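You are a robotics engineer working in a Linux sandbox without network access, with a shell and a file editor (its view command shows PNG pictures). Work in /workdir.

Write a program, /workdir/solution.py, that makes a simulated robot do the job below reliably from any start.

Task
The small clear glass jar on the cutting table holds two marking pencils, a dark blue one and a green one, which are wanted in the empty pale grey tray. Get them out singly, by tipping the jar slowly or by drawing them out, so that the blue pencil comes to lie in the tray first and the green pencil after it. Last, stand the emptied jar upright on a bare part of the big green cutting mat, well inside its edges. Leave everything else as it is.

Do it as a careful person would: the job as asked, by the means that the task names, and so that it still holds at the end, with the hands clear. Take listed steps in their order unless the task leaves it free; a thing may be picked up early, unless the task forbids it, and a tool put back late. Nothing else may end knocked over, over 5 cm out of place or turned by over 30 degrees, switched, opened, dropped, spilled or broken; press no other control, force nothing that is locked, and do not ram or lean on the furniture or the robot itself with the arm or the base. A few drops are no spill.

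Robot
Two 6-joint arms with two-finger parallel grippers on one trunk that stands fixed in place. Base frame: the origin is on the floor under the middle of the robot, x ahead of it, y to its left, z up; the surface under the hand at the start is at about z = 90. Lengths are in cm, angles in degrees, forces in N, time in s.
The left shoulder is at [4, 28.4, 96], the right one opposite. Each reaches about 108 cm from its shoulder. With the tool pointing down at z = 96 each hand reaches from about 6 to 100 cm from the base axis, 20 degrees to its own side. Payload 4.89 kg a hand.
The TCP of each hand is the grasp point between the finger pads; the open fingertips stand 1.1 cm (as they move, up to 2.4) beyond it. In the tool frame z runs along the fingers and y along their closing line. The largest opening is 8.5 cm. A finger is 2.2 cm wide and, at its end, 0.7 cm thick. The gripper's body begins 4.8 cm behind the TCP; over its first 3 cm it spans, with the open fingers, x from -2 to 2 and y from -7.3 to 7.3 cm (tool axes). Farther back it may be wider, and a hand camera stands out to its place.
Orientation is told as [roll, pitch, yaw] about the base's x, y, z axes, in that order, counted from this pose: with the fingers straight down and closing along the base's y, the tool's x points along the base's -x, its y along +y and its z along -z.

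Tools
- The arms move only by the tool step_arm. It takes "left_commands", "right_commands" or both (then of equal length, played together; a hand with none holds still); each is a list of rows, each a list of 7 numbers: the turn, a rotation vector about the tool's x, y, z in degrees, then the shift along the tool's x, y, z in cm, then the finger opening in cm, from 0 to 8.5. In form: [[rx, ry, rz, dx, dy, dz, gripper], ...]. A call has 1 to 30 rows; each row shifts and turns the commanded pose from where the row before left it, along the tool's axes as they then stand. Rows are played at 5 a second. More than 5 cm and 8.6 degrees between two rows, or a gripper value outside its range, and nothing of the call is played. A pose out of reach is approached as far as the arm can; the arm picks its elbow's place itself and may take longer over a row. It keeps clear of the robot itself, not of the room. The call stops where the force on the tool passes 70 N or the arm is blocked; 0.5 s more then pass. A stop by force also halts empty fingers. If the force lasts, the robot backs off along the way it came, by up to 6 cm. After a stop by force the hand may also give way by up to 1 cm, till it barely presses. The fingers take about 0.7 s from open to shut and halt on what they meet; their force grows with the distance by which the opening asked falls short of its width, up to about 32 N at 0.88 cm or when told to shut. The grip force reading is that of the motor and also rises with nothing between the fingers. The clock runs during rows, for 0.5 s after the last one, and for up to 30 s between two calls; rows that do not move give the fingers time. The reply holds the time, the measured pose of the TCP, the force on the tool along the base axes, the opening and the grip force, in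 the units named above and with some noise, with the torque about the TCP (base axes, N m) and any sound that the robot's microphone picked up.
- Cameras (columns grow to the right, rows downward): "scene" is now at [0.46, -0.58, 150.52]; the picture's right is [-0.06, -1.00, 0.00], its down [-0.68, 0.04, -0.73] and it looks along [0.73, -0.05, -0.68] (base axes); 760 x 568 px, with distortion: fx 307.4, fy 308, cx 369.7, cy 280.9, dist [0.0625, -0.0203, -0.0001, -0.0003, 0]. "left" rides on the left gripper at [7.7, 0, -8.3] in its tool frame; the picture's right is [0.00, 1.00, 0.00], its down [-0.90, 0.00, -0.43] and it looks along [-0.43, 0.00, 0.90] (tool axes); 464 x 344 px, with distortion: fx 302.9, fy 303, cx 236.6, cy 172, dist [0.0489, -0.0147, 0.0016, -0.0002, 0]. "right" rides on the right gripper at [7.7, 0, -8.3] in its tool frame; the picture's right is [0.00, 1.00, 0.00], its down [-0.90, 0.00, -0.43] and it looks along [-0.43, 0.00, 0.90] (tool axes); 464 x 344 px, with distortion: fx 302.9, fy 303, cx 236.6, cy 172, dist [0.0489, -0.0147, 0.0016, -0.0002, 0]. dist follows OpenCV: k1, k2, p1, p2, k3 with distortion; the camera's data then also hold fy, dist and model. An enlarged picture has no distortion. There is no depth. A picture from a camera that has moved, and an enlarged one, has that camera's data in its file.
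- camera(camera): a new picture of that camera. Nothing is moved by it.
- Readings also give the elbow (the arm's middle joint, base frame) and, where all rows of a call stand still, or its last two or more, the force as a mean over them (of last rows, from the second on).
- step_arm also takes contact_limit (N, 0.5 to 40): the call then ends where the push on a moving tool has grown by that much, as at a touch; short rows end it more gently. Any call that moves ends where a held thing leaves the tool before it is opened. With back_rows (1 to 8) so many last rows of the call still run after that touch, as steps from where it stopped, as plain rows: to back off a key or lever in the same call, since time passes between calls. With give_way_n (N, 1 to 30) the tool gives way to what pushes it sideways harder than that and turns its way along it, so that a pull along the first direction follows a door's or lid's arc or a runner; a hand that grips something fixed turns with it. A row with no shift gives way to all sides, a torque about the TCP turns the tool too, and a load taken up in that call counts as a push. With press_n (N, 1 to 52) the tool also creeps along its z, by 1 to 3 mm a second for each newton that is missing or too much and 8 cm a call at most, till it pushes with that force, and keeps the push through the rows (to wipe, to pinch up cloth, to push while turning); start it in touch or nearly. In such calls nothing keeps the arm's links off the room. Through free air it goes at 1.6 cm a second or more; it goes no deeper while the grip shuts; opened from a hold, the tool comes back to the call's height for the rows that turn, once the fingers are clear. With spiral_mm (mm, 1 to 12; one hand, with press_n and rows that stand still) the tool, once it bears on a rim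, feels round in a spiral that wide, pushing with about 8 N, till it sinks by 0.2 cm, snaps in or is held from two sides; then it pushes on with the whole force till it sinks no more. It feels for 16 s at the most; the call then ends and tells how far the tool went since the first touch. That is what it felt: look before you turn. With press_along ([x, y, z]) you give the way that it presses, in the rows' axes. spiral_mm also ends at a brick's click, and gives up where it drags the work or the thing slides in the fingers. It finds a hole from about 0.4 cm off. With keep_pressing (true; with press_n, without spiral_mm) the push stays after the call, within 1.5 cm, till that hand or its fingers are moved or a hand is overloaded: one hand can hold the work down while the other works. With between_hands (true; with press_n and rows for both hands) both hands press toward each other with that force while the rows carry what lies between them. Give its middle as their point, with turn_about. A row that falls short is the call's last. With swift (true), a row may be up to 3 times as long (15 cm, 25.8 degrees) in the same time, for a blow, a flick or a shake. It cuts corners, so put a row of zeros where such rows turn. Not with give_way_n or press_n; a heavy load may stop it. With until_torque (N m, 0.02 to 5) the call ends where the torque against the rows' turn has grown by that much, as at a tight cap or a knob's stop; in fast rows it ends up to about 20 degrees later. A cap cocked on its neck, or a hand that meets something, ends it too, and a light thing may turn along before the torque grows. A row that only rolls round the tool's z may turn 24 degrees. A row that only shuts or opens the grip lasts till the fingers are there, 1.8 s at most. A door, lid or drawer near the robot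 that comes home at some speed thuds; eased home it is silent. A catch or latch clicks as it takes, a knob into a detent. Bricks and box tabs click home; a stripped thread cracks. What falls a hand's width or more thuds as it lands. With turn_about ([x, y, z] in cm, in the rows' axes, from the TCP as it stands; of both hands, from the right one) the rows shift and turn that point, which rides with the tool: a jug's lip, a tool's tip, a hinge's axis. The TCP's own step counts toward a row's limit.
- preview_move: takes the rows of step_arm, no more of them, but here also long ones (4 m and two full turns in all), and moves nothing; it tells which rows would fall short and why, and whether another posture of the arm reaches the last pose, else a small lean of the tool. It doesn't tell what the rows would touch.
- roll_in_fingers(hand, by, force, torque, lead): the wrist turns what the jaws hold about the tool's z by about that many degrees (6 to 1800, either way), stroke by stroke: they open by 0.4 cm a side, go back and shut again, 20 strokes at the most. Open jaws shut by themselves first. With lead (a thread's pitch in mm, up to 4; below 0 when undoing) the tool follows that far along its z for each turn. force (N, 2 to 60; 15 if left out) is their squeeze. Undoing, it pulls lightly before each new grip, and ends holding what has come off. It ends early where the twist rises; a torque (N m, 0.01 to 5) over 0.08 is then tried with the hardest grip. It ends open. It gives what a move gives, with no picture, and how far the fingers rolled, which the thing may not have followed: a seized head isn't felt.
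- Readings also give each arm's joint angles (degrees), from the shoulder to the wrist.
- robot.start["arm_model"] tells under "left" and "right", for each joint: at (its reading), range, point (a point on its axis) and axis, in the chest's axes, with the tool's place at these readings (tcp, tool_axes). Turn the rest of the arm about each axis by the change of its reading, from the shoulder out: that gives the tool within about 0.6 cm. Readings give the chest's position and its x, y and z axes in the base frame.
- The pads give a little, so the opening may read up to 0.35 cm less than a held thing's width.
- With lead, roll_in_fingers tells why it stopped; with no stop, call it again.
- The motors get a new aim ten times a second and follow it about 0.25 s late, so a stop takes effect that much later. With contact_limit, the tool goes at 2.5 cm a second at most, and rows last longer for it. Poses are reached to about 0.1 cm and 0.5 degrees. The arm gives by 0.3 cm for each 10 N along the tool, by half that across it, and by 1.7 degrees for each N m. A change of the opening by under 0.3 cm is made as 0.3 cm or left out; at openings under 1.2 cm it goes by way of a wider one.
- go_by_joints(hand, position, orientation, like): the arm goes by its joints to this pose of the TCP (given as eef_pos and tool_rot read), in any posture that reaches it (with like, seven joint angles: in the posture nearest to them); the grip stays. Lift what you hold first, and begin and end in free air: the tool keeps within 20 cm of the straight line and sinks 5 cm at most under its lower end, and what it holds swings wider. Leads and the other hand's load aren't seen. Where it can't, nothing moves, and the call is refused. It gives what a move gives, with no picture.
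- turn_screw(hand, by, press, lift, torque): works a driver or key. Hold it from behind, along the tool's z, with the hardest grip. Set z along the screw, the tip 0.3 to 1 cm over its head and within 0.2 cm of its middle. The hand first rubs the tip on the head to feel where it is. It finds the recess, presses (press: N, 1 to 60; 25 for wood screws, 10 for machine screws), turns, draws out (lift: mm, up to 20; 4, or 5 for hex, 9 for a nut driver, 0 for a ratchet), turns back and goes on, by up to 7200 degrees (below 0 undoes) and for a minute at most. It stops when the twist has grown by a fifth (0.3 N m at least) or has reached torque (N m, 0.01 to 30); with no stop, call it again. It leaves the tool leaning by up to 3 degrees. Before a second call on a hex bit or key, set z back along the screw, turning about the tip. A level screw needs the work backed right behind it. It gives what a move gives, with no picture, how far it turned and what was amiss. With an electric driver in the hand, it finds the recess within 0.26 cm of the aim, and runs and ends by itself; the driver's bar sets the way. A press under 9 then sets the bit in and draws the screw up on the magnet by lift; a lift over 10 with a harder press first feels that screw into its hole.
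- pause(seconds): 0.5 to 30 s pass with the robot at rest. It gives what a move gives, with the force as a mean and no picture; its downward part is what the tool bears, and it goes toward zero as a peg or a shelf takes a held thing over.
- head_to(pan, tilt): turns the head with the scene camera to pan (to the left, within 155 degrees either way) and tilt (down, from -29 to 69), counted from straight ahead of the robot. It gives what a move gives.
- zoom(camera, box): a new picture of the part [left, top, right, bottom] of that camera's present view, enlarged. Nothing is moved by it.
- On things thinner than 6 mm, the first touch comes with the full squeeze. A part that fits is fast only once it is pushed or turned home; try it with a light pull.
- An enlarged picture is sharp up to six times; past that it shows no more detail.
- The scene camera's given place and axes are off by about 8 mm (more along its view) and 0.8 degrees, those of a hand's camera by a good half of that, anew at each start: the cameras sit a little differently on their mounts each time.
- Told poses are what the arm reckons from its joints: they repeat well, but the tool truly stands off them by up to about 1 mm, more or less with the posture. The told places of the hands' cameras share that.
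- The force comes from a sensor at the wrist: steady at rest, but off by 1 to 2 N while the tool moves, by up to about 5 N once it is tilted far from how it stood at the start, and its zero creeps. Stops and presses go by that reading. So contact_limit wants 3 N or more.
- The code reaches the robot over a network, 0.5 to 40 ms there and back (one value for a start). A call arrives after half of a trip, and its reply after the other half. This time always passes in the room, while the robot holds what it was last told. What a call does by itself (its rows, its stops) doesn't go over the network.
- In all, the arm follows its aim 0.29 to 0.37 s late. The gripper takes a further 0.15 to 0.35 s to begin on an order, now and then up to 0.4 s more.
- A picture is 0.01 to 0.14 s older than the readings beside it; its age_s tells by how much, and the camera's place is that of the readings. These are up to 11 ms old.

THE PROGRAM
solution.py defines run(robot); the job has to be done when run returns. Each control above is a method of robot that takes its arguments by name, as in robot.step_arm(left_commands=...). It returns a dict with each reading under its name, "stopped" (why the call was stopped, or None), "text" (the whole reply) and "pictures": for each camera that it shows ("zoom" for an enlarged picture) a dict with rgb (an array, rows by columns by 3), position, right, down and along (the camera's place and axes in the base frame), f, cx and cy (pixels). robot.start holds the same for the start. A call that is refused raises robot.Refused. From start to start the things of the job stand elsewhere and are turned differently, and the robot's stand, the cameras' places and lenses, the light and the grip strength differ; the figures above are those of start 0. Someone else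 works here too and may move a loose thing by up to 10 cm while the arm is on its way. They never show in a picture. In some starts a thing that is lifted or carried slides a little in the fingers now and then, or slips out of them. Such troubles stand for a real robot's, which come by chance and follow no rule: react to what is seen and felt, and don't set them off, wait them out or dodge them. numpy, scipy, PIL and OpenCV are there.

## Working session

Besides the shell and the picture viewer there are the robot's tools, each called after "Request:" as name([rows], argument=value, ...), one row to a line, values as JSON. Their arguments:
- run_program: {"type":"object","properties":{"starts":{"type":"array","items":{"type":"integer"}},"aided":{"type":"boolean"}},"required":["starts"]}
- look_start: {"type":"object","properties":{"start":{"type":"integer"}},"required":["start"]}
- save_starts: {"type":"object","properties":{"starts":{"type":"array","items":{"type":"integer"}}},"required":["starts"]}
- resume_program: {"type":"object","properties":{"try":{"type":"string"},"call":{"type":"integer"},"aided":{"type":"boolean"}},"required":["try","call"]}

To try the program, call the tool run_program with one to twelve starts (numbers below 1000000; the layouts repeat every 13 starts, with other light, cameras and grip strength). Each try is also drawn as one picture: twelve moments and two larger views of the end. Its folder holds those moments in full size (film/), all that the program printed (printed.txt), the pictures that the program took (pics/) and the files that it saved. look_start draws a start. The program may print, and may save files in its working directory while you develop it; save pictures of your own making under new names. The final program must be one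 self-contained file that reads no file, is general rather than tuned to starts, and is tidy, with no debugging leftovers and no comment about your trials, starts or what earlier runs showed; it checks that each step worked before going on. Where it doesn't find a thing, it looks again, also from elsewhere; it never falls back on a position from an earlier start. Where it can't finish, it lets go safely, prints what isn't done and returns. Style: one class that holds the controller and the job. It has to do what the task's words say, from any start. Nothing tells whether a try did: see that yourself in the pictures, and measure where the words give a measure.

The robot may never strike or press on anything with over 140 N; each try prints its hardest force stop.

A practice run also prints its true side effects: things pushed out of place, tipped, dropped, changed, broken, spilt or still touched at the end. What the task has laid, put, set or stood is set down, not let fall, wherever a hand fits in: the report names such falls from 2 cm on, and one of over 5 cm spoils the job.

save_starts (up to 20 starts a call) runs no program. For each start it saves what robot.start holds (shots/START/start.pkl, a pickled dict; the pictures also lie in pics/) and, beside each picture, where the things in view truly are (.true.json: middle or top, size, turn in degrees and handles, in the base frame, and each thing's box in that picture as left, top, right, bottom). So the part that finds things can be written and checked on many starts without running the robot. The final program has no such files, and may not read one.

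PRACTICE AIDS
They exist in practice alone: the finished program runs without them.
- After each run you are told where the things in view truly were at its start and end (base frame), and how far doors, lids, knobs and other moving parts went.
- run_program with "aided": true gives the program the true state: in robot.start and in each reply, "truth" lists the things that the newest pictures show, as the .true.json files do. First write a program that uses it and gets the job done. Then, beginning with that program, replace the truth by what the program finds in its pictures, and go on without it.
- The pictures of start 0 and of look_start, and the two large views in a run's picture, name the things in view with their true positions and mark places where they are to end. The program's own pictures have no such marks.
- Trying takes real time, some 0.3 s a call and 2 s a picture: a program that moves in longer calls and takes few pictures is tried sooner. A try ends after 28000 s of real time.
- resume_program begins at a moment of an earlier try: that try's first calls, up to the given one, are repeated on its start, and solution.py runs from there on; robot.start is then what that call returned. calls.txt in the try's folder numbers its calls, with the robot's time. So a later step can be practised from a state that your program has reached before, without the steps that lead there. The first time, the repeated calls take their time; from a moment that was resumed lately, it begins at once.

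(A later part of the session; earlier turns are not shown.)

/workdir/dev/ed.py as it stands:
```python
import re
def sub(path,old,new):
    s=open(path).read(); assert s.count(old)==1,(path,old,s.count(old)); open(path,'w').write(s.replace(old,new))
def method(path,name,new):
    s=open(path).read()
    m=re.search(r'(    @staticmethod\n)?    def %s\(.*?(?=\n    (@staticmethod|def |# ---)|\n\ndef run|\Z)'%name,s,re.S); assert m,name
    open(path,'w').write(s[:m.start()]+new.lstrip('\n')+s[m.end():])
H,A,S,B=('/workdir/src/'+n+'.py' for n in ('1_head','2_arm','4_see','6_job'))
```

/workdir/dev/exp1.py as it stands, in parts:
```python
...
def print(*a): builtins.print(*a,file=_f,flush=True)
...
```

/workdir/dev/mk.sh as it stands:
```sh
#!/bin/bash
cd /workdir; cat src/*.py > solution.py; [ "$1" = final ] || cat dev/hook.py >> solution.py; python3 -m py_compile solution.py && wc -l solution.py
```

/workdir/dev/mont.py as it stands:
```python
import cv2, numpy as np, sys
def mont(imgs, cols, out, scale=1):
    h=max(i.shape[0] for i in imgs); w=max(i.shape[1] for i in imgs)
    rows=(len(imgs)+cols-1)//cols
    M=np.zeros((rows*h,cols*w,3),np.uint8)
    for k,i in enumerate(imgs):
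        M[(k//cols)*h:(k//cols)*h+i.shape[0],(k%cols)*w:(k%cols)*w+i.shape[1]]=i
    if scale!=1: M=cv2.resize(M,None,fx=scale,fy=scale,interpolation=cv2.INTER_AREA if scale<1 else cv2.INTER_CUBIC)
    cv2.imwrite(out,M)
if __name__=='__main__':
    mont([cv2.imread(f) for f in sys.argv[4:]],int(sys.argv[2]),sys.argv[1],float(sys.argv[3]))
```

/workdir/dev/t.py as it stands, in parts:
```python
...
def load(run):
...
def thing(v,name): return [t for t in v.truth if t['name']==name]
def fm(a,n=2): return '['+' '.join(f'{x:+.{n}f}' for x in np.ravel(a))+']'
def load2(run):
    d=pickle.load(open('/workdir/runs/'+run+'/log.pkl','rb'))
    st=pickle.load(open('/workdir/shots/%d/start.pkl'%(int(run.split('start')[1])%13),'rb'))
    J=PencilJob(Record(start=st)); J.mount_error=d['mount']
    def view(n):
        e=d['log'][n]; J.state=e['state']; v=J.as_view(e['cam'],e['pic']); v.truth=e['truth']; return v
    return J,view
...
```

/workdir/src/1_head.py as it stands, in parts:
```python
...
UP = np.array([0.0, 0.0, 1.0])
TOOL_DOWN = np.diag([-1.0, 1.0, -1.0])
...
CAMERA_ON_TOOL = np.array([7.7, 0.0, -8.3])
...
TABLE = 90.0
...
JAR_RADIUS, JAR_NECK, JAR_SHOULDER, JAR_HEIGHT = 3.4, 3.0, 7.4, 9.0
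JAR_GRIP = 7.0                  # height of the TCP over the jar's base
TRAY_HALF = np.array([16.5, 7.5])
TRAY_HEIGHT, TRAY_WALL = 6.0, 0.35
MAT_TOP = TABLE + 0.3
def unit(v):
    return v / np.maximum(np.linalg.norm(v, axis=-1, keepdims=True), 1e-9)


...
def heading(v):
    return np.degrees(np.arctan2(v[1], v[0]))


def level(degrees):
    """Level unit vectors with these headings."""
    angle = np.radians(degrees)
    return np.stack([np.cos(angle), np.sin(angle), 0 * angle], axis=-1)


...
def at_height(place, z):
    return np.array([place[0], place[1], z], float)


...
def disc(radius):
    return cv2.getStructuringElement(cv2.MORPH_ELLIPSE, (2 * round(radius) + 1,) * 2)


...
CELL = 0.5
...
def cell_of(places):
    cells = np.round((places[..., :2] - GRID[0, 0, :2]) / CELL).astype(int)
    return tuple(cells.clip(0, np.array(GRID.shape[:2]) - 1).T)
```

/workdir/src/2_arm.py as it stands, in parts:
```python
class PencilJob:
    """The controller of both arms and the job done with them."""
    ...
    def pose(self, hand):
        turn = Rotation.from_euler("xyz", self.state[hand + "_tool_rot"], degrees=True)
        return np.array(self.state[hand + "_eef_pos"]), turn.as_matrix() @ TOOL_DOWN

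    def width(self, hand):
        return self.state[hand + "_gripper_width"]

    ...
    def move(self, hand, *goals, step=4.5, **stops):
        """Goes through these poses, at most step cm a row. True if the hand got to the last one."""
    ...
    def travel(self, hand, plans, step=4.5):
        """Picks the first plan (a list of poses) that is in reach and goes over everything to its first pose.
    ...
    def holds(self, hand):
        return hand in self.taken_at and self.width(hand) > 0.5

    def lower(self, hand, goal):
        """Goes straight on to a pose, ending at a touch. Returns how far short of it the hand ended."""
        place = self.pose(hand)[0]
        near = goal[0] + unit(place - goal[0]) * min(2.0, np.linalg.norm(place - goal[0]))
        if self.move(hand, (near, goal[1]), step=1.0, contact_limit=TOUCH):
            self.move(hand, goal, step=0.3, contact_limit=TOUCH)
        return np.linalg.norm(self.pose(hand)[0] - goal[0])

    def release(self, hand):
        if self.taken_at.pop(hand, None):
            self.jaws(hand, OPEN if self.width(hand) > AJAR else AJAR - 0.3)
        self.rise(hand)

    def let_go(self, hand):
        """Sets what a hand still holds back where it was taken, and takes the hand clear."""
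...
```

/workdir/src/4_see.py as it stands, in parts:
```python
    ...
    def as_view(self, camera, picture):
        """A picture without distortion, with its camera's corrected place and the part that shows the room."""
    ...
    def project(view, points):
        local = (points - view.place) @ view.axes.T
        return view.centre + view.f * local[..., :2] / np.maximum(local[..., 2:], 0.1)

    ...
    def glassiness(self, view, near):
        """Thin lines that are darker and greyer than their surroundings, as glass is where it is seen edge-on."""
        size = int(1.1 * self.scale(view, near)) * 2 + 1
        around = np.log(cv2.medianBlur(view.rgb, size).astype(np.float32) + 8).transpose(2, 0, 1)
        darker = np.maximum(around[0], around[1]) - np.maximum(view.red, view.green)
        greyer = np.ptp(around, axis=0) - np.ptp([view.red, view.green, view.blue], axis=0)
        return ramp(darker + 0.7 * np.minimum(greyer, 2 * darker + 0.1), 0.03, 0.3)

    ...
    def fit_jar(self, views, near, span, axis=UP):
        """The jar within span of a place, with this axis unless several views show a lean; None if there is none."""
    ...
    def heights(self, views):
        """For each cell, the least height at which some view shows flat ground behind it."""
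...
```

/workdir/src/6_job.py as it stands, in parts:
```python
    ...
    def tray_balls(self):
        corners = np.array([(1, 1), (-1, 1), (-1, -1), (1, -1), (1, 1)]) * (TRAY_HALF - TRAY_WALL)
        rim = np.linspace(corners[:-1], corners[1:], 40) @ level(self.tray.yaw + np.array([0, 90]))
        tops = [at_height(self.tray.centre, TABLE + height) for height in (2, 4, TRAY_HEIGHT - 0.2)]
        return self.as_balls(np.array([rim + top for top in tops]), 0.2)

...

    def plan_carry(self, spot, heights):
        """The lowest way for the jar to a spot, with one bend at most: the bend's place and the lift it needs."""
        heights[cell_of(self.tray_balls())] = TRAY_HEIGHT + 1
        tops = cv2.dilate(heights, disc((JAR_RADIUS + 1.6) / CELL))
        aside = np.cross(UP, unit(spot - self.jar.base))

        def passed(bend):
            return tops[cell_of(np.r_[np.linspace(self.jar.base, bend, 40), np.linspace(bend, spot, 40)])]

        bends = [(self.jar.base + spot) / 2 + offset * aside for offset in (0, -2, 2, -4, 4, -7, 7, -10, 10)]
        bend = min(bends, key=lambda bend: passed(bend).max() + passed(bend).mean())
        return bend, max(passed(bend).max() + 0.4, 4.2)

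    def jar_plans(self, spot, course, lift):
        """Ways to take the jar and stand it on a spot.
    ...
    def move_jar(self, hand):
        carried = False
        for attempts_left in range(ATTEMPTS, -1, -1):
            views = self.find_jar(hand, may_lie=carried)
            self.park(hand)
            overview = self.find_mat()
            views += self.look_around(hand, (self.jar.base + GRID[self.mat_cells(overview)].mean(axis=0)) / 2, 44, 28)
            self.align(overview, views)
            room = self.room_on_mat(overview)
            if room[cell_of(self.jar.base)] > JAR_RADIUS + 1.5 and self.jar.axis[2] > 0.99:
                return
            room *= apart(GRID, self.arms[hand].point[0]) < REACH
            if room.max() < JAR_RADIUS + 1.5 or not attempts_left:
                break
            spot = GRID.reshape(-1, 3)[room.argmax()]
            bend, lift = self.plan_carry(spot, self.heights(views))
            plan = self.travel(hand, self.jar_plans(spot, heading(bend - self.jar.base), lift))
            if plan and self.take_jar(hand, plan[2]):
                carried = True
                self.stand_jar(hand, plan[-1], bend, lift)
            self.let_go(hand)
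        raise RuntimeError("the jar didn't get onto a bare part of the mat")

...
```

View /workdir/runs/014_start136/film.png

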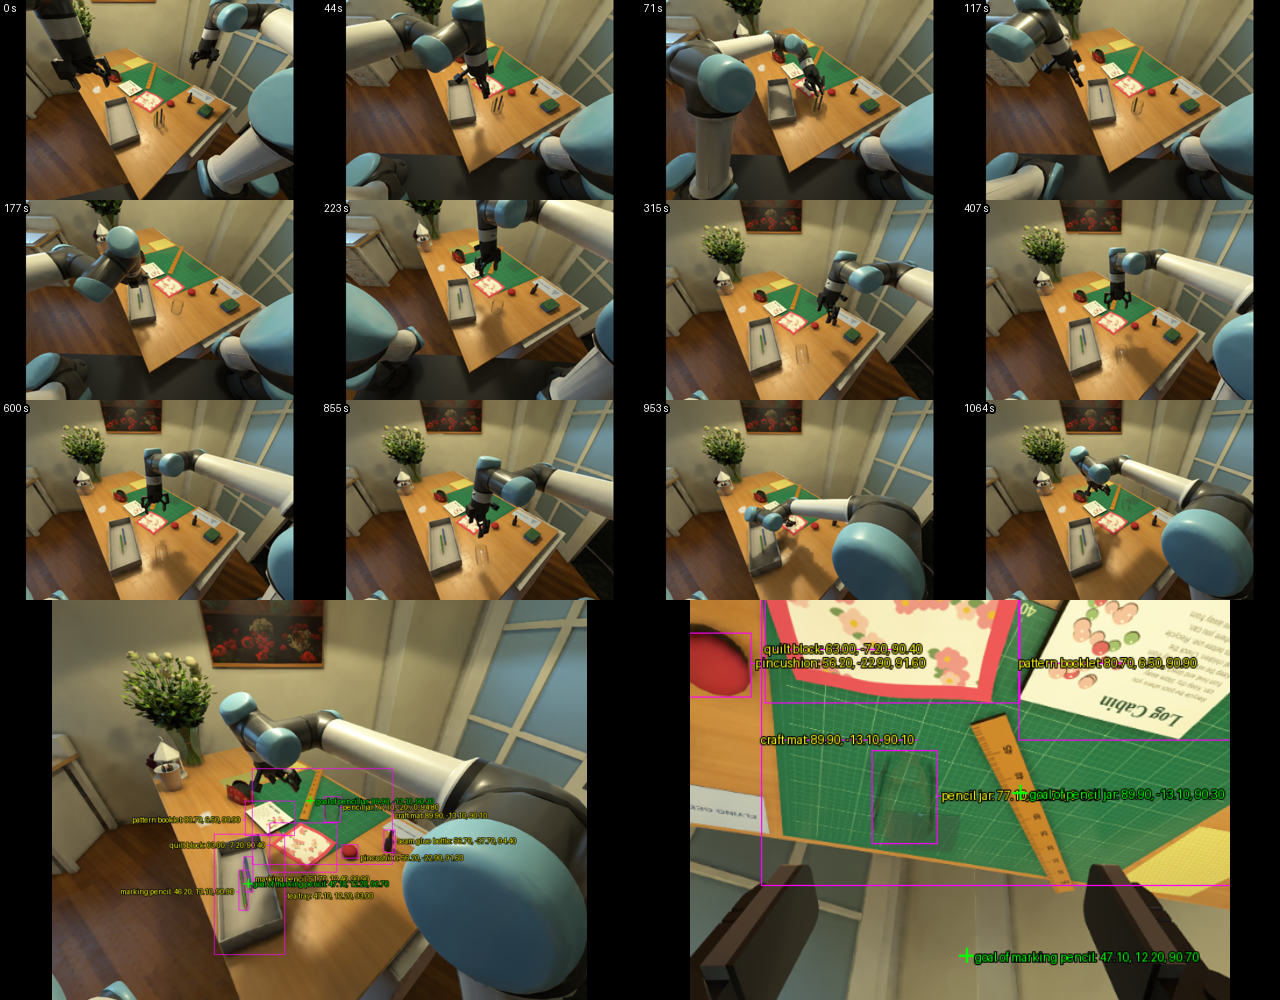

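```bash
cd /workdir; ls runs/014_start136 runs/014_start136/pics | tr '\n' ' ' | cut -c1-2500; echo; sed -n 150,260p runs/014_start136/calls.txt | cut -c1-150
```

```text
runs/014_start136: calls.txt film film.png pics printed.txt solution.py  runs/014_start136/pics: 000_left.json 000_left.png 000_right.json 000_right.png 000_scene.json 000_scene.png 007_zoom.json 007_zoom.png 011_left.json 011_left.png 014_left.json 014_left.png 018_left.json 018_left.png 023_zoom.json 023_zoom.png 027_left.json 027_left.png 030_left.json 030_left.png 034_left.json 034_left.png 037_left.json 037_left.png 041_left.json 041_left.png 044_left.json 044_left.png 051_left.json 051_left.png 053_left.json 053_left.png 058_left.json 058_left.png 065_left.json 065_left.png 068_left.json 068_left.png 080_left.json 080_left.png 083_left.json 083_left.png 087_left.json 087_left.png 090_left.json 090_left.png 094_left.json 094_left.png 097_left.json 097_left.png 103_left.json 103_left.png 105_left.json 105_left.png 110_left.json 110_left.png 116_left.json 116_left.png 119_left.json 119_left.png 130_left.json 130_left.png 134_left.json 134_left.png 137_left.json 137_left.png 143_right.json 143_right.png 146_right.json 146_right.png 150_right.json 150_right.png 153_right.json 153_right.png 156_right.json 156_right.png 159_right.json 159_right.png 165_zoom.json 165_zoom.png 167_zoom.json 167_zoom.png 171_right.json 171_right.png 174_right.json 174_right.png 178_right.json 178_right.png 183_right.json 183_right.png 185_right.json 185_right.png 208_right.json 208_right.png 212_right.json 212_right.png 215_right.json 215_right.png 221_zoom.json 221_zoom.png 223_zoom.json 223_zoom.png 226_right.json 226_right.png 230_right.json 230_right.png 234_right.json 234_right.png 237_right.json 237_right.png 240_right.json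 240_right.png 245_right.json 245_right.png 249_right.json 249_right.png 252_right.json 252_right.png 255_right.json 255_right.png 259_right.json 259_right.png 262_right.json 262_right.png 265_right.json 265_right.png 269_right.json 269_right.png 272_right.json 272_right.png 275_right.json 275_right.png 279_right.json 279_right.png 282_right.json 282_right.png 286_right.json 286_right.png 291_zoom.json 291_zoom.png 293_zoom.json 293_zoom.png 296_right.json 296_right.png 299_right.json 299_right.png 303_right.json 303_right.png 309_right.json 309_right.png 311_right.json 311_right.png 324_right.json 324_right.png 327_right.json 327_right.png 330_right.json 330_right.png 335_zoom.json 335_zoom.png 337_zoom.json 337_zoom.png 340_right.json 340_right.png 343_right.json 343_right.png 347_right.json 347_right.png 350_right.json 350_right.png 353_right.json 3

150 250.0 s step_arm
151 250.1 s camera
152 250.6 s preview_move
153 254.1 s step_arm
154 256.2 s step_arm
155 256.2 s camera
156 257.6 s step_arm
157 257.6 s camera
158 259.6 s step_arm
159 262.8 s step_arm
160 265.0 s step_arm
161 271.7 s step_arm
162 276.4 s step_arm
163 277.8 s step_arm
164 279.4 s pause
165 281.9 s step_arm
166 281.9 s preview_move
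167 286.0 s step_arm
168 287.6 s pause
169 297.4 s step_arm
170 300.2 s step_arm
171 301.8 s pause
172 303.3 s step_arm
173 306.8 s step_arm
174 308.7 s step_arm
175 308.8 s preview_move
176 311.7 s step_arm
177 311.7 s camera
178 311.7 s preview_move
179 315.1 s step_arm
180 315.1 s camera
181 315.1 s preview_move
182 318.4 s step_arm
183 318.5 s camera
184 338.5 s preview_move
185 345.3 s step_arm
186 346.6 s step_arm
187 347.8 s head_to
188 347.8 s zoom
189 349.1 s head_to
190 349.1 s zoom
191 349.2 s preview_move
192 353.7 s step_arm
193 353.7 s camera
194 353.8 s preview_move
195 357.7 s step_arm
196 357.7 s camera
197 357.8 s preview_move
198 364.5 s step_arm
199 366.8 s step_arm
200 366.9 s camera
201 367.3 s preview_move
202 370.5 s step_arm
203 370.5 s camera
204 370.5 s preview_move
205 373.9 s step_arm
206 373.9 s camera
207 373.9 s preview_move
208 380.7 s step_arm
209 387.4 s step_arm
210 387.4 s camera
211 407.2 s preview_move
212 409.5 s step_arm
213 409.5 s camera
214 409.6 s preview_move
215 412.9 s step_arm
216 412.9 s camera
217 413.0 s preview_move
218 416.3 s step_arm
219 416.3 s camera
220 436.4 s preview_move
221 438.4 s step_arm
222 438.4 s camera
223 438.4 s preview_move
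224 441.8 s step_arm
225 441.8 s camera
226 441.8 s preview_move
227 445.2 s step_arm
228 445.2 s camera
229 465.3 s preview_move
230 467.4 s step_arm
231 467.4 s camera
232 467.5 s preview_move
233 470.8 s step_arm
234 470.8 s camera
235 470.9 s preview_move
236 474.2 s step_arm
237 474.2 s camera
238 494.4 s preview_move
239 496.9 s step_arm
240 496.9 s camera
241 497.0 s preview_move
242 500.3 s step_arm
243 500.3 s camera
244 500.4 s preview_move
245 507.1 s step_arm
246 513.8 s step_arm
247 513.9 s camera
248 534.6 s preview_move
249 540.3 s step_arm
250 541.5 s head_to
251 541.6 s zoom
252 542.8 s head_to
253 542.9 s zoom
254 543.0 s preview_move
255 547.1 s step_arm
256 547.1 s camera
257 547.1 s preview_move
258 551.1 s step_arm
259 551.1 s camera
260 551.1 s preview_move
```

```bash
cd /workdir; cp solution.py dev/final_v1.py; dev/mk.sh
```

```text
1085 solution.py
```

Request:
run_program(starts=[136], aided=true)

```text
start 136: the program ran to its end; ended at 326 s after 193 calls; force stops 0; side effects: none; picture: runs/015_start136/film.png
truly, at the start (base frame, cm): marking pencil middle [41.5, -12.7, 97.5], turned -80.0 degrees; tea tray middle [47.1, 12.2, 93.0], turned 13.0 degrees; marking pencil middle [39.7, -9.7, 97.5], turned 70.0 degrees; pencil jar middle [40.6, -11.2, 94.5], turned -180.0 degrees; craft mat top [89.9, -13.1, 90.3], turned -150.0 degrees; seam glue bottle middle [56.7, -37.7, 94.4], turned -150.0 degrees; sponge middle [45.1, -44.5, 91.6]; pincushion middle [56.2, -22.9, 91.6], turned -150.0 degrees; card template middle [62.7, -49.8, 90.1], turned -149.0 degrees; quilt block middle [63.0, -7.2, 90.4], its own corners [[64.2, 5.7, 90.2], [50.4, -6.9, 90.2], [61.6, -19.4, 90.5], [75.4, -6.8, 90.6]],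 100% lying open; acrylic template middle [89.0, -30.4, 90.4], turned -138.0 degrees
truly, at the end (base frame, cm): marking pencil middle [51.6, 12.3, 90.9], turned -75.0 degrees; tea tray middle [47.1, 12.2, 93.0], turned 13.0 degrees; marking pencil middle [46.3, 13.1, 90.9], turned 105.0 degrees; pencil jar middle [77.1, -20.1, 94.8], turned -179.0 degrees; craft mat top [89.9, -13.1, 90.3], turned -150.0 degrees; sponge middle [45.1, -44.5, 91.6]; seam glue bottle middle [56.7, -37.7, 94.4], turned -150.0 degrees; card template middle [62.7, -49.8, 90.1], turned -149.0 degrees
truly, parts that move: right pedestal top drawer slides from 0 (shut) to 359 (open) mm: 0 at the start, 0 to 0 on the way, 0 at the end
t 325.9 pics 51
```

```bash
cd /workdir; cat > solution.py <<'EOF'
def run(robot):
    s = robot.start
    print(s['text'][:900])
    r = robot.camera(camera='right')
    print([t for t in r['truth'] if t['name']=='pencil jar'])
    r = robot.pause(seconds=1.0)
    print(r['right_gripper_width'], r['right_wrist_force'], r['right_grip_force'])
    r = robot.camera(camera='right')
    print([t for t in r['truth'] if t['name']=='pencil jar'])
    robot.zoom(camera='scene', box=[200,150,560,420])
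EOF
sed -n 1,3p runs/014_start136/calls.txt
```

```text
1 0.1 s preview_move
2 4.0 s step_arm
3 4.0 s preview_move
```

Request:
resume_program(try="runs/014_start136", call=163, aided=true)

```text
start 136: the program ran to its end; ended at 279 s after 4 calls; force stops 0; side effects: pen glass a is still touched; picture: runs/016_start136/film.png
truly, at the start (base frame, cm): marking pencil middle [41.5, -12.7, 97.5], turned -80.0 degrees; tea tray middle [47.1, 12.2, 93.0], turned 13.0 degrees; marking pencil middle [39.7, -9.7, 97.5], turned 70.0 degrees; pencil jar middle [40.6, -11.2, 94.5], turned -180.0 degrees; craft mat top [89.9, -13.1, 90.3], turned -150.0 degrees; seam glue bottle middle [56.7, -37.7, 94.4], turned -150.0 degrees; sponge middle [45.1, -44.5, 91.6]; pincushion middle [56.2, -22.9, 91.6], turned -150.0 degrees; card template middle [62.7, -49.8, 90.1], turned -149.0 degrees; quilt block middle [63.0, -7.2, 90.4], its own corners [[64.2, 5.7, 90.2], [50.4, -6.9, 90.2], [61.6, -19.4, 90.5], [75.4, -6.8, 90.6]], 100% lying open; acrylic template middle [89.0, -30.4, 90.4], turned -138.0 degrees
truly, at the end (base frame, cm): marking pencil middle [51.7, 12.4, 90.9], turned -76.0 degrees; tea tray middle [47.1, 12.2, 93.0], turned 13.0 degrees; marking pencil middle [46.2, 13.1, 90.9], turned 104.0 degrees; pencil jar middle [77.1, -20.0, 94.9], turned -180.0 degrees; craft mat top [89.9, -13.1, 90.3], turned -150.0 degrees; craft mat middle [89.9, -13.1, 90.1], turned -150.0 degrees; acrylic template middle [89.0, -30.4, 90.4], turned -138.0 degrees; quilt block middle [63.0, -7.2, 90.4], its own corners [[64.2, 5.7, 90.2], [50.4, -6.9, 90.2], [61.6, -19.4, 90.5], [75.4, -6.8, 90.6]], 100% lying open; pincushion middle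 [56.2, -22.9, 91.6], turned -150.0 degrees; wooden ruler middle [100.8, -16.0, 90.6], turned 162.0 degrees; seam glue bottle middle [56.7, -37.7, 94.4], turned -150.0 degrees; pattern booklet middle [80.7, 6.5, 90.9], turned -147.0 degrees; card template middle [62.7, -49.8, 90.1], turned -149.0 degrees; sponge middle [45.1, -44.5, 91.6]
time: 277.8
left_eef_pos: [35.88, 55.01, 125.02]
left_tool_rot: [-0.3, 0.1, 0.1]
left_wrist_force: [-0.2, 0.2, -0.3]
left_torque: [0.0, -0.02, 0.0]
left_gripper_width: 8.47
left_grip_force: 0.0
left_joint angles: [-47.9, -23.2, 0.0, 92.0, 68.5, 89.9, -47.8]
left_elbow: [-4.7, 29.09, 135.09]
right_eef_pos: [77.04, -19.99, 100.8]
right_tool_rot: [0.2, 0.1, 14.4]
right_wrist_force: [0.8, 0.2, -2.1]
right_torque: [-0.07, 0.14, 0.02]
right_gripper_width: 6.25
right_grip_force: 36.0
right_joint angles: [6.8, 35.1, 0.0, 63.4, 98.4, 89.8, -7.7]
right_elbow: [30.18, -38.4, 130.8]
right joints allow a turn about the tool's z of: [180.0, -160.0]
chest position: [0.0, -0.03, 96.0]
chest axes: [[1.0, 0.0, 0.0], [0.0, 1.0, 0.0], [0.0, 0.0, 1.0]]
head pan, tilt: [-8.0, 34.0]
stopped in row 3 (right hand): the force on the tool changed by as much as was asked; the commanded pose now lies on the row's li
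[{'name': 'pencil jar', 'centre': [77.1, -20.0, 94.8], 'size': [6.8, 6.8, 9.0], 'yaw': -180.0, 'tilt': 1, 'foot_top_z': [90.3, 99.4]}]
6.25 [0.8, 0.8, -2.4] 35.5
[{'name': 'pencil jar', 'centre': [77.1, -20.0, 94.9], 'size': [6.8, 6.8, 9.0], 'yaw': -180.0, 'tilt': 1, 'foot_top_z': [90.3, 99.4]}]
```

```bash
cd /workdir; cat > solution.py <<'EOF'
def run(robot):
    s = robot.start
    print(s['time'], s['right_eef_pos'], s['right_gripper_width'], s['right_wrist_force'], s['stopped'])
    r = robot.camera(camera='right')
    print([t for t in r['truth'] if t['name']=='pencil jar'])
EOF
```

```text
(no output)
```

Request:
resume_program(try="runs/014_start136", call=161, aided=true)

```text
start 136: the program ran to its end; ended at 272 s after 1 calls; force stops 0; side effects: pen glass a is still touched; picture: runs/017_start136/film.png
truly, at the start (base frame, cm): marking pencil middle [41.5, -12.7, 97.5], turned -80.0 degrees; tea tray middle [47.1, 12.2, 93.0], turned 13.0 degrees; marking pencil middle [39.7, -9.7, 97.5], turned 70.0 degrees; pencil jar middle [40.6, -11.2, 94.5], turned -180.0 degrees; craft mat top [89.9, -13.1, 90.3], turned -150.0 degrees; seam glue bottle middle [56.7, -37.7, 94.4], turned -150.0 degrees; sponge middle [45.1, -44.5, 91.6]; pincushion middle [56.2, -22.9, 91.6], turned -150.0 degrees; card template middle [62.7, -49.8, 90.1], turned -149.0 degrees; quilt block middle [63.0, -7.2, 90.4], its own corners [[64.2, 5.7, 90.2], [50.4, -6.9, 90.2], [61.6, -19.4, 90.5], [75.4, -6.8, 90.6]], 100% lying open; acrylic template middle [89.0, -30.4, 90.4], turned -138.0 degrees
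truly, at the end (base frame, cm): marking pencil middle [51.7, 12.4, 90.9], turned -76.0 degrees; tea tray middle [47.1, 12.2, 93.0], turned 13.0 degrees; marking pencil middle [46.2, 13.1, 90.9], turned 104.0 degrees; pencil jar middle [61.8, -6.4, 95.5], turned -180.0 degrees; craft mat top [89.9, -13.1, 90.3], turned -150.0 degrees; quilt block middle [63.0, -7.2, 90.4], its own corners [[64.2, 5.7, 90.2], [50.4, -6.9, 90.2], [61.6, -19.4, 90.5], [75.4, -6.8, 90.6]], 100% lying open; pincushion middle [56.2, -22.9, 91.6], turned -150.0 degrees; pattern booklet middle [80.7, 6.5, 90.9], turned -147.0 degrees; craft mat middle [89.9, -13.1, 90.1], turned -150.0 degrees; seam glue bottle middle [56.7, -37.7, 94.4], turned -150.0 degrees; acrylic template middle [89.0, -30.4, 90.4], turned -138.0 degrees; wooden ruler middle [100.8, -16.0, 90.6], turned 162.0 degrees; sponge middle [45.1, -44.5, 91.6]; card template middle [62.7, -49.8, 90.1], turned -149.0 degrees
271.7 [61.74, -6.45, 101.48] 6.25 [0.0, 0.2, -2.6] None
[{'name': 'pencil jar', 'centre': [61.8, -6.4, 95.5], 'size': [6.8, 6.8, 9.0], 'yaw': -180.0, 'tilt': 1, 'foot_top_z': [91.0, 100.1]}]
```

Request:
resume_program(try="runs/014_start136", call=168, aided=true)

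```text
start 136: the program ran to its end; ended at 288 s after 1 calls; force stops 0; side effects: pen glass a was dropped, not set down; picture: runs/018_start136/film.png
truly, at the start (base frame, cm): marking pencil middle [41.5, -12.7, 97.5], turned -80.0 degrees; tea tray middle [47.1, 12.2, 93.0], turned 13.0 degrees; marking pencil middle [39.7, -9.7, 97.5], turned 70.0 degrees; pencil jar middle [40.6, -11.2, 94.5], turned -180.0 degrees; craft mat top [89.9, -13.1, 90.3], turned -150.0 degrees; seam glue bottle middle [56.7, -37.7, 94.4], turned -150.0 degrees; sponge middle [45.1, -44.5, 91.6]; pincushion middle [56.2, -22.9, 91.6], turned -150.0 degrees; card template middle [62.7, -49.8, 90.1], turned -149.0 degrees; quilt block middle [63.0, -7.2, 90.4], its own corners [[64.2, 5.7, 90.2], [50.4, -6.9, 90.2], [61.6, -19.4, 90.5], [75.4, -6.8, 90.6]], 100% lying open; acrylic template middle [89.0, -30.4, 90.4], turned -138.0 degrees
truly, at the end (base frame, cm): marking pencil middle [51.7, 12.4, 90.9], turned -76.0 degrees; tea tray middle [47.1, 12.2, 93.0], turned 13.0 degrees; marking pencil middle [46.2, 13.1, 90.9], turned 104.0 degrees; pencil jar middle [74.5, -19.7, 94.8], turned 161.0 degrees; pincushion middle [56.2, -22.9, 91.6], turned -150.0 degrees; quilt block middle [63.0, -7.2, 90.4], its own corners [[64.2, 5.7, 90.2], [50.4, -6.9, 90.2], [61.6, -19.4, 90.5], [75.4, -6.8, 90.6]], 100% lying open; seam glue bottle middle [56.7, -37.7, 94.4], turned -150.0 degrees; sponge middle [45.1, -44.5, 91.6]
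288.2 [40.43, -11.31, 117.96] 0.0 [0.9, 0.1, -1.5] None
[{'name': 'pencil jar', 'centre': [74.5, -19.7, 94.8], 'size': [6.8, 6.8, 9.0], 'yaw': 161.0, 'tilt': 0, 'foot_top_z': [90.3, 99.3]}]
```

```bash
cd /workdir; for r in runs/009_start1[012]* runs/010_* runs/015*; do echo -n "${r#runs/}: "; awk '/> stand_jar/{f="J"} /> lay_pencil/{f="P"} /< stand_jar|< lay_pencil/{f=""} f&&/< lower/{printf "%s%s ",f,$4} f&&/left the|slip|no longer/{printf "[LOST] "}' $r/dbg.txt; echo; done; grep -h -B3 -A6 "move.*False.*[a-z][a-z] [a-z]" runs/009_start120/dbg.txt | grep -v "^ *pic" | cut -c1-260 | tail -24
```

```text
009_start101: P0.02 P0.10 J0.77 
009_start112: P0.04 P0.04 J0.78 
009_start113: P0.09 P0.06 J0.76 
009_start114: P0.08 P0.04 J0.83 
009_start115: P0.05 P0.06 J0.81 
009_start116: P0.05 P0.04 J0.83 
009_start117: P0.12 P0.06 J0.76 
009_start118: P0.17 P0.07 J0.93 
009_start119: P0.13 P0.08 J0.78 
009_start120: P0.08 P0.12 [LOST] J1.09 
009_start121: P0.05 P0.03 J0.81 
009_start122: P0.02 P0.07 J0.77 
010_start123: P0.06 P0.05 J0.81 
010_start124: P0.07 P0.07 J0.82 
010_start125: P0.06 P0.04 J0.79 
010_start126: P0.10 P0.08 J0.80 
010_start127: P0.06 P0.08 J0.82 
010_start128: P0.03 P0.06 [LOST] J0.75 
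010_start129: P0.04 P0.03 J0.80 
010_start130: P0.08 P0.10 J0.79 
010_start131: P0.05 P0.09 J0.77 
010_start132: P0.06 P0.12 J0.79 
010_start133: P0.04 P0.03 J0.80 
010_start134: P0.07 P0.08 J0.78 
015_start136: P0.11 P0.05 J0.77 
   plan_carry ([77.00 -10.00 90.30], arr) = ([58.70 -14.54 90.15], 4.50) 
        TRUTH marking pencil [54.2, 30.4, 90.9] -42.0 90
        TRUTH pencil jar [46.3, -7.9, 94.5] 179.0 0
   move (right, ([42.30 -5.24 100.83], R(0,-0)), ([58.70 -14.54 100.83], R(0,-0)), ([77.00 -10.00 100.83], R(0,-0))) = False t=297.1 w=0.00 at [52.63 -11.07 100.90] stopped in row 12 (right hand): the held thing left the tool; the commanded pose is now the mea
< stand_jar  = None 
> let_go (right)
   jaws (right, 2.20) = None t=298.8 w=2.20 at [52.63 -11.07 100.91] 
   move (right, ([52.63 -11.07 112.00], R(0,-0))) = True t=301.3 w=2.20 at [52.59 -11.07 111.93] 
< let_go  = None 
> find_jar (right)
--
          TRUTH craft mat [89.9, -3.1, 90.3] -150.0 None
     move (right, ([77.50 -10.53 97.54], R(0,-0))) = True t=357.6 w=6.48 at [77.50 -10.60 97.55] 
          TRUTH pencil jar [77.8, -10.5, 94.9] 180.0 1
     move (right, ([77.50 -10.50 95.54], R(0,-0))) = False t=359.8 w=6.48 at [77.54 -10.49 96.63] stopped in row 8 (right hand): the force on the tool changed by as much as was asked; the commanded pose now lies on the row's line, as far along as the tool got
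  < lower  = 1.09 
        TRUTH pencil jar [77.7, -10.5, 94.8] 180.0 0
   jaws (right, 8.50) = None t=361.3 w=8.53 at [77.54 -10.49 96.63] 
   move (right, ([77.54 -10.49 112.00], R(-0,0))) = True t=364.2 w=8.53 at [77.54 -10.48 111.98] 
< stand_jar  = None 
> let_go (right)
```

```bash
cd /workdir; ls runs/014_start136/film runs/014_start136/pics | grep -v json | tr '\n' ' ' | cut -c1-400; cd dev; python3 - <<'EOF'
import cv2,glob
from mont import mont
d='/workdir/runs/014_start136/pics/'
fs=sorted(glob.glob(d+'*right.png')); names=[f[-13:-10] for f in fs]; print(names)
pick=['208','212','215','226','230','234']
mont([cv2.resize(cv2.imread(d+n+'_right.png'),None,fx=1.2,fy=1.2) for n in pick],3,'a.png')
EOF
```

```text
runs/014_start136/film: 00_0s.png 01_44s.png 02_71s.png 03_117s.png 04_177s.png 05_223s.png 06_315s.png 07_407s.png 08_600s.png 09_855s.png 10_953s.png 11_1064s.png  runs/014_start136/pics: 000_left.png 000_right.png 000_scene.png 007_zoom.png 011_left.png 014_left.png 018_left.png 023_zoom.png 027_left.png 030_left.png 034_left.png 037_left.png 041_left.png 044_left.png 051_left.png 053_left.png 
['000', '143', '146', '150', '153', '156', '159', '171', '174', '178', '183', '185', '208', '212', '215', '226', '230', '234', '237', '240', '245', '249', '252', '255', '259', '262', '265', '269', '272', '275', '279', '282', '286', '296', '299', '303', '309', '311', '324', '327', '330', '340', '343', '347', '350', '353', '358', '369', '372', '376', '379', '382', '387', '390', '393', '396', '400', '403', '406', '409', '412', '415', '419', '422', '426', '436', '439', '443', '448', '450', '462', '465', '468', '477', '480', '483', '487', '490', '493', '502', '505', '508', '511', '514', '517', '527', '530', '533']
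```

View /workdir/dev/a.png

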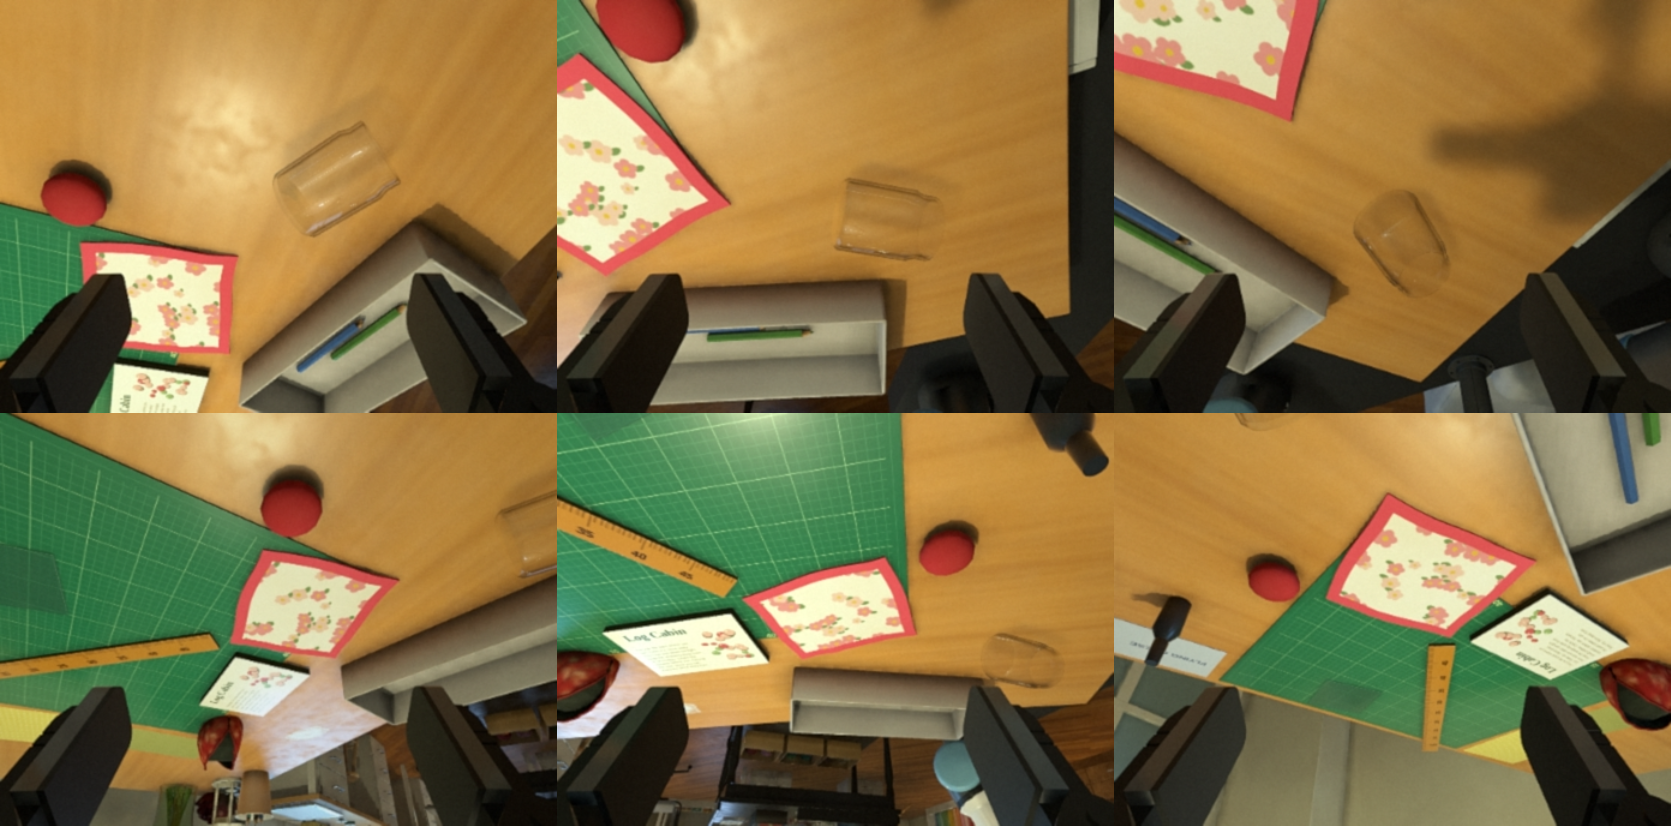

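```bash
cd /workdir/dev; cat > e34.py <<'EOF'
from ed import *
method(B,'plan_carry','''
    def plan_carry(self, spot, heights):
        """The lowest way for the jar to a spot, with one bend at most: the bend's place and the height to clear."""
        heights[cell_of(self.tray_balls())] = TRAY_HEIGHT + 1
        tops = cv2.dilate(heights, disc((JAR_RADIUS + 1.6) / CELL))
        aside = np.cross(UP, unit(spot - self.jar.base))

        def passed(bend):
            return tops[cell_of(np.r_[np.linspace(self.jar.base, bend, 40), np.linspace(bend, spot, 40)])]

        bends = [(self.jar.base + spot) / 2 + offset * aside for offset in (0, -2, 2, -4, 4, -7, 7, -10, 10)]
        bend = min(bends, key=lambda bend: passed(bend).max() + passed(bend).mean())
        return bend, passed(bend).max() + 0.4
''')
method(B,'stand_jar','''
    def stand_jar(self, hand, goal, bend, hurdle):
        """Carries the held jar low over the table to a pose, in stages, and lowers it till it is borne.

        If the jaws have shut on its neck, it has slid down in them, and the hand allows for that."""
        (place, tool), (stood, upright) = self.taken_at[hand], goal
        for point in ((place + bend) / 2, bend, (bend + stood) / 2, stood):
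            slide = JAR_HEIGHT + 1.5 - JAR_GRIP if self.width(hand) < JAR_RADIUS + JAR_NECK else 0
            height = stood[2] + max(hurdle + slide, JAR_LIFT)
            arrived = self.move(hand, (at_height(place, height), tool), (at_height(point, height), upright), step=1.6)
            place, tool = self.pose(hand)
            if not (arrived and self.holds(hand)):
                break
        if self.holds(hand):
            self.lower(hand, (at_height(place, stood[2] - 0.8), tool))
        self.jar.base = at_height(place, TABLE)
''')
sub(B,'''            bend, lift = self.plan_carry(spot, self.heights(views))
            plan = self.travel(hand, self.jar_plans(spot, heading(bend - self.jar.base), lift))
''','''            bend, hurdle = self.plan_carry(spot, self.heights(views))
            plan = self.travel(hand, self.jar_plans(spot, heading(bend - self.jar.base), max(hurdle, JAR_LIFT)))
''')
sub(B,'''                self.stand_jar(hand, plan[-1], bend, lift)
            self.let_go(hand)
''','''                self.stand_jar(hand, plan[-1], bend, hurdle)
            self.release(hand)
''')
sub(H,'''JAR_GRIP = 7.0                  # height of the TCP over the jar's base
''','''JAR_GRIP = 7.0                  # height of the TCP over the jar's base
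JAR_LIFT = 4.2                  # least height at which the jar is carried
''')
EOF
python3 e34.py; cat > t25.py <<'EOF'
from t import *
import json
from PIL import Image
# lying-jar data sets: (J, views, true centre, true axis heading)
sets=[]
for run in ('011_start123','012_start123','013_start123'):
    J,view=load2(run); yaw=None; last=None; seen=set()
    for l in open('/workdir/runs/'+run+'/dbg.txt'):
        w=l.split()
        if w[0]=='LAID': yaw=float(w[1])+180
        if w[0]=='pic': last=int(w[1])
        if yaw is not None and w[0]=='<' and w[1]=='look_around':
            vs=[view(last-k) for k in (2,1,0)]
            T=[x for v in vs for x in thing(v,'pencil jar')]
            if len(T)==3 and T[0]['tilt']>80:
                c=np.array(T[0]['centre']); p=J.project(vs[0],c)
                if np.linalg.norm(vs[0].place-c)<42 and all(abs(J.project(v,c)-v.centre).max()<130 for v in vs): sets.append((J,vs,c,yaw,run[:3]+'/%d'%last))
d='/workdir/runs/014_start136/pics/'
J,view=load2('015_start136'); view(40)
def fv(n):
    m=json.load(open(d+n+'_right.json')); pic={k:(np.array(v) if isinstance(v,list) else v) for k,v in m.items()}
    pic['rgb']=np.array(Image.open(d+n+'_right.png').convert('RGB'))
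    if 'f' not in pic: print(m)
    A=np.array([pic['right'],pic['down'],pic['along']]); cam=np.array([[0,1,0],[-0.903,0,-0.43],[-0.43,0,0.903]]); tool=A.T@cam
    u,_,vt=np.linalg.svd(tool); tool=u@vt
    J.state=dict(J.state); J.state['right_eef_pos']=pic['position']-tool@CAMERA_ON_TOOL; J.state['right_tool_rot']=Rotation.from_matrix(tool@TOOL_DOWN).as_euler('xyz',degrees=True); J.state['right_gripper_width']=8.5
    return J.as_view('right',pic)
names=[f[-13:-10] for f in sorted(glob.glob(d+'*right.png'))]
for i in (12,18,33,38,41):
    print(names[i:i+3])
sets2=[[fv(n) for n in names[i:i+3]] for i in (12,18)]
pickle.dump(([(vs,c,y,n) for J,vs,c,y,n in sets],sets2),open('lying.pkl','wb'))
print([(s[4],s[3]) for s in sets])
J.tray=Record(centre=np.array([47.1,12.2,90.35]),yaw=13)
for vs in sets2:
    fits=[J.fit_jar(vs,np.array([41,-8,90.]),10,level(y)) for y in range(0,360,10)]
    for f in sorted([f for f in fits if f],key=lambda f:-f.match)[:5]: print(fm(f.base+4.5*f.axis),round(heading(f.axis)),fm(f.match))
    print()
mont([cv2.resize(v.rgb[...,::-1],None,fx=1.2,fy=1.2) for vs in sets2 for v in vs],3,'a.png')
EOF
export OMP_NUM_THREADS=1 OPENBLAS_NUM_THREADS=1; timeout 400 python3 t25.py
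```

```text
Traceback (most recent call last):
  File "/workdir/dev/t25.py", line 10, in <module>
    if w[0]=='LAID': yaw=float(w[1])+180
       ~^^^
IndexError: list index out of range
```

```bash
cd /workdir/dev; grep -n "JAR_LIFT" ../src/*.py | head; sed -i 's/^        w=l.split()$/        w=l.split()+["",""]/' t25.py; export OMP_NUM_THREADS=1 OPENBLAS_NUM_THREADS=1; timeout 400 python3 t25.py
```

```text
../src/1_head.py:31:JAR_LIFT = 4.2                  # least height at which the jar is carried
../src/6_job.py:276:            height = stood[2] + max(hurdle + slide, JAR_LIFT)
../src/6_job.py:301:            plan = self.travel(hand, self.jar_plans(spot, heading(bend - self.jar.base), max(hurdle, JAR_LIFT)))
['208', '212', '215']
['237', '240', '245']
['296', '299', '303']
['324', '327', '330']
['340', '343', '347']
[('011/11', 120.0), ('011/17', 200.0), ('011/23', 280.0), ('011/29', 350.0), ('012/10', 120.0), ('012/31', 200.0), ('012/52', 280.0), ('012/57', 280.0), ('012/60', 280.0), ('012/65', 280.0), ('012/68', 280.0), ('012/73', 280.0), ('012/76', 280.0), ('012/81', 280.0), ('012/84', 280.0), ('012/89', 280.0), ('012/92', 280.0), ('012/97', 280.0), ('012/100', 280.0), ('012/105', 280.0), ('012/108', 280.0), ('012/113', 280.0), ('012/116', 280.0), ('012/121', 280.0), ('013/10', 280.0), ('013/15', 280.0), ('013/31', 350.0), ('013/52', 60.0), ('013/61', 60.0), ('013/71', 60.0), ('013/79', 60.0), ('013/87', 60.0), ('013/95', 60.0), ('013/103', 60.0), ('013/111', 60.0), ('013/119', 60.0), ('013/127', 60.0)]
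[+35.62 -9.38 +93.40] -180 [+0.72]
[+35.27 -9.02 +92.72] 179 [+0.71]
[+35.19 -9.03 +92.77] 179 [+0.70]
[+35.01 -9.03 +92.73] 178 [+0.70]
[+34.60 -9.12 +92.90] 174 [+0.63]

[+35.50 -9.56 +93.82] 173 [+0.39]
[+35.82 -9.53 +93.86] 173 [+0.38]
```

```bash
cd /workdir/dev; cat > t26.py <<'EOF'
from t import *
sets,sets2=pickle.load(open('lying.pkl','rb'))
keep=['011/11','011/17','011/23','011/29','012/10','012/31','012/52','012/57','013/31','013/52','013/61','013/71','013/79']
sets=[s for s in sets if s[3] in keep]+[(vs,np.array([35.4,-9.2,93.4]),180,'136') for vs in sets2]
pickle.dump(sets,open('lying2.pkl','wb'))
J=PencilJob.__new__(PencilJob); ims=[]
for vs,c,yaw,n in sets[::2]+sets[-1:]:
    row=[]
    for v in vs:
        g=J.glassiness(v,c); p=J.project(v,c).astype(int); a=level(float(yaw))
        im=np.dstack([(255*g).astype(np.uint8)]*3).copy(); rgb=v.rgb[...,::-1].copy()
        cv2.circle(im,tuple(J.project(v,c+4.5*a).astype(int).tolist()),2,(0,0,255),-1)
        cut=lambda x:cv2.getRectSubPix(x,(130,130),(float(p[0]),float(p[1])))
        row+=[cut(rgb),cut(im)]
    ims.append(np.hstack(row))
mont(ims,2,'a.png')
EOF
export OMP_NUM_THREADS=1 OPENBLAS_NUM_THREADS=1; timeout 400 python3 t26.py
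```

```text
(no output)
```

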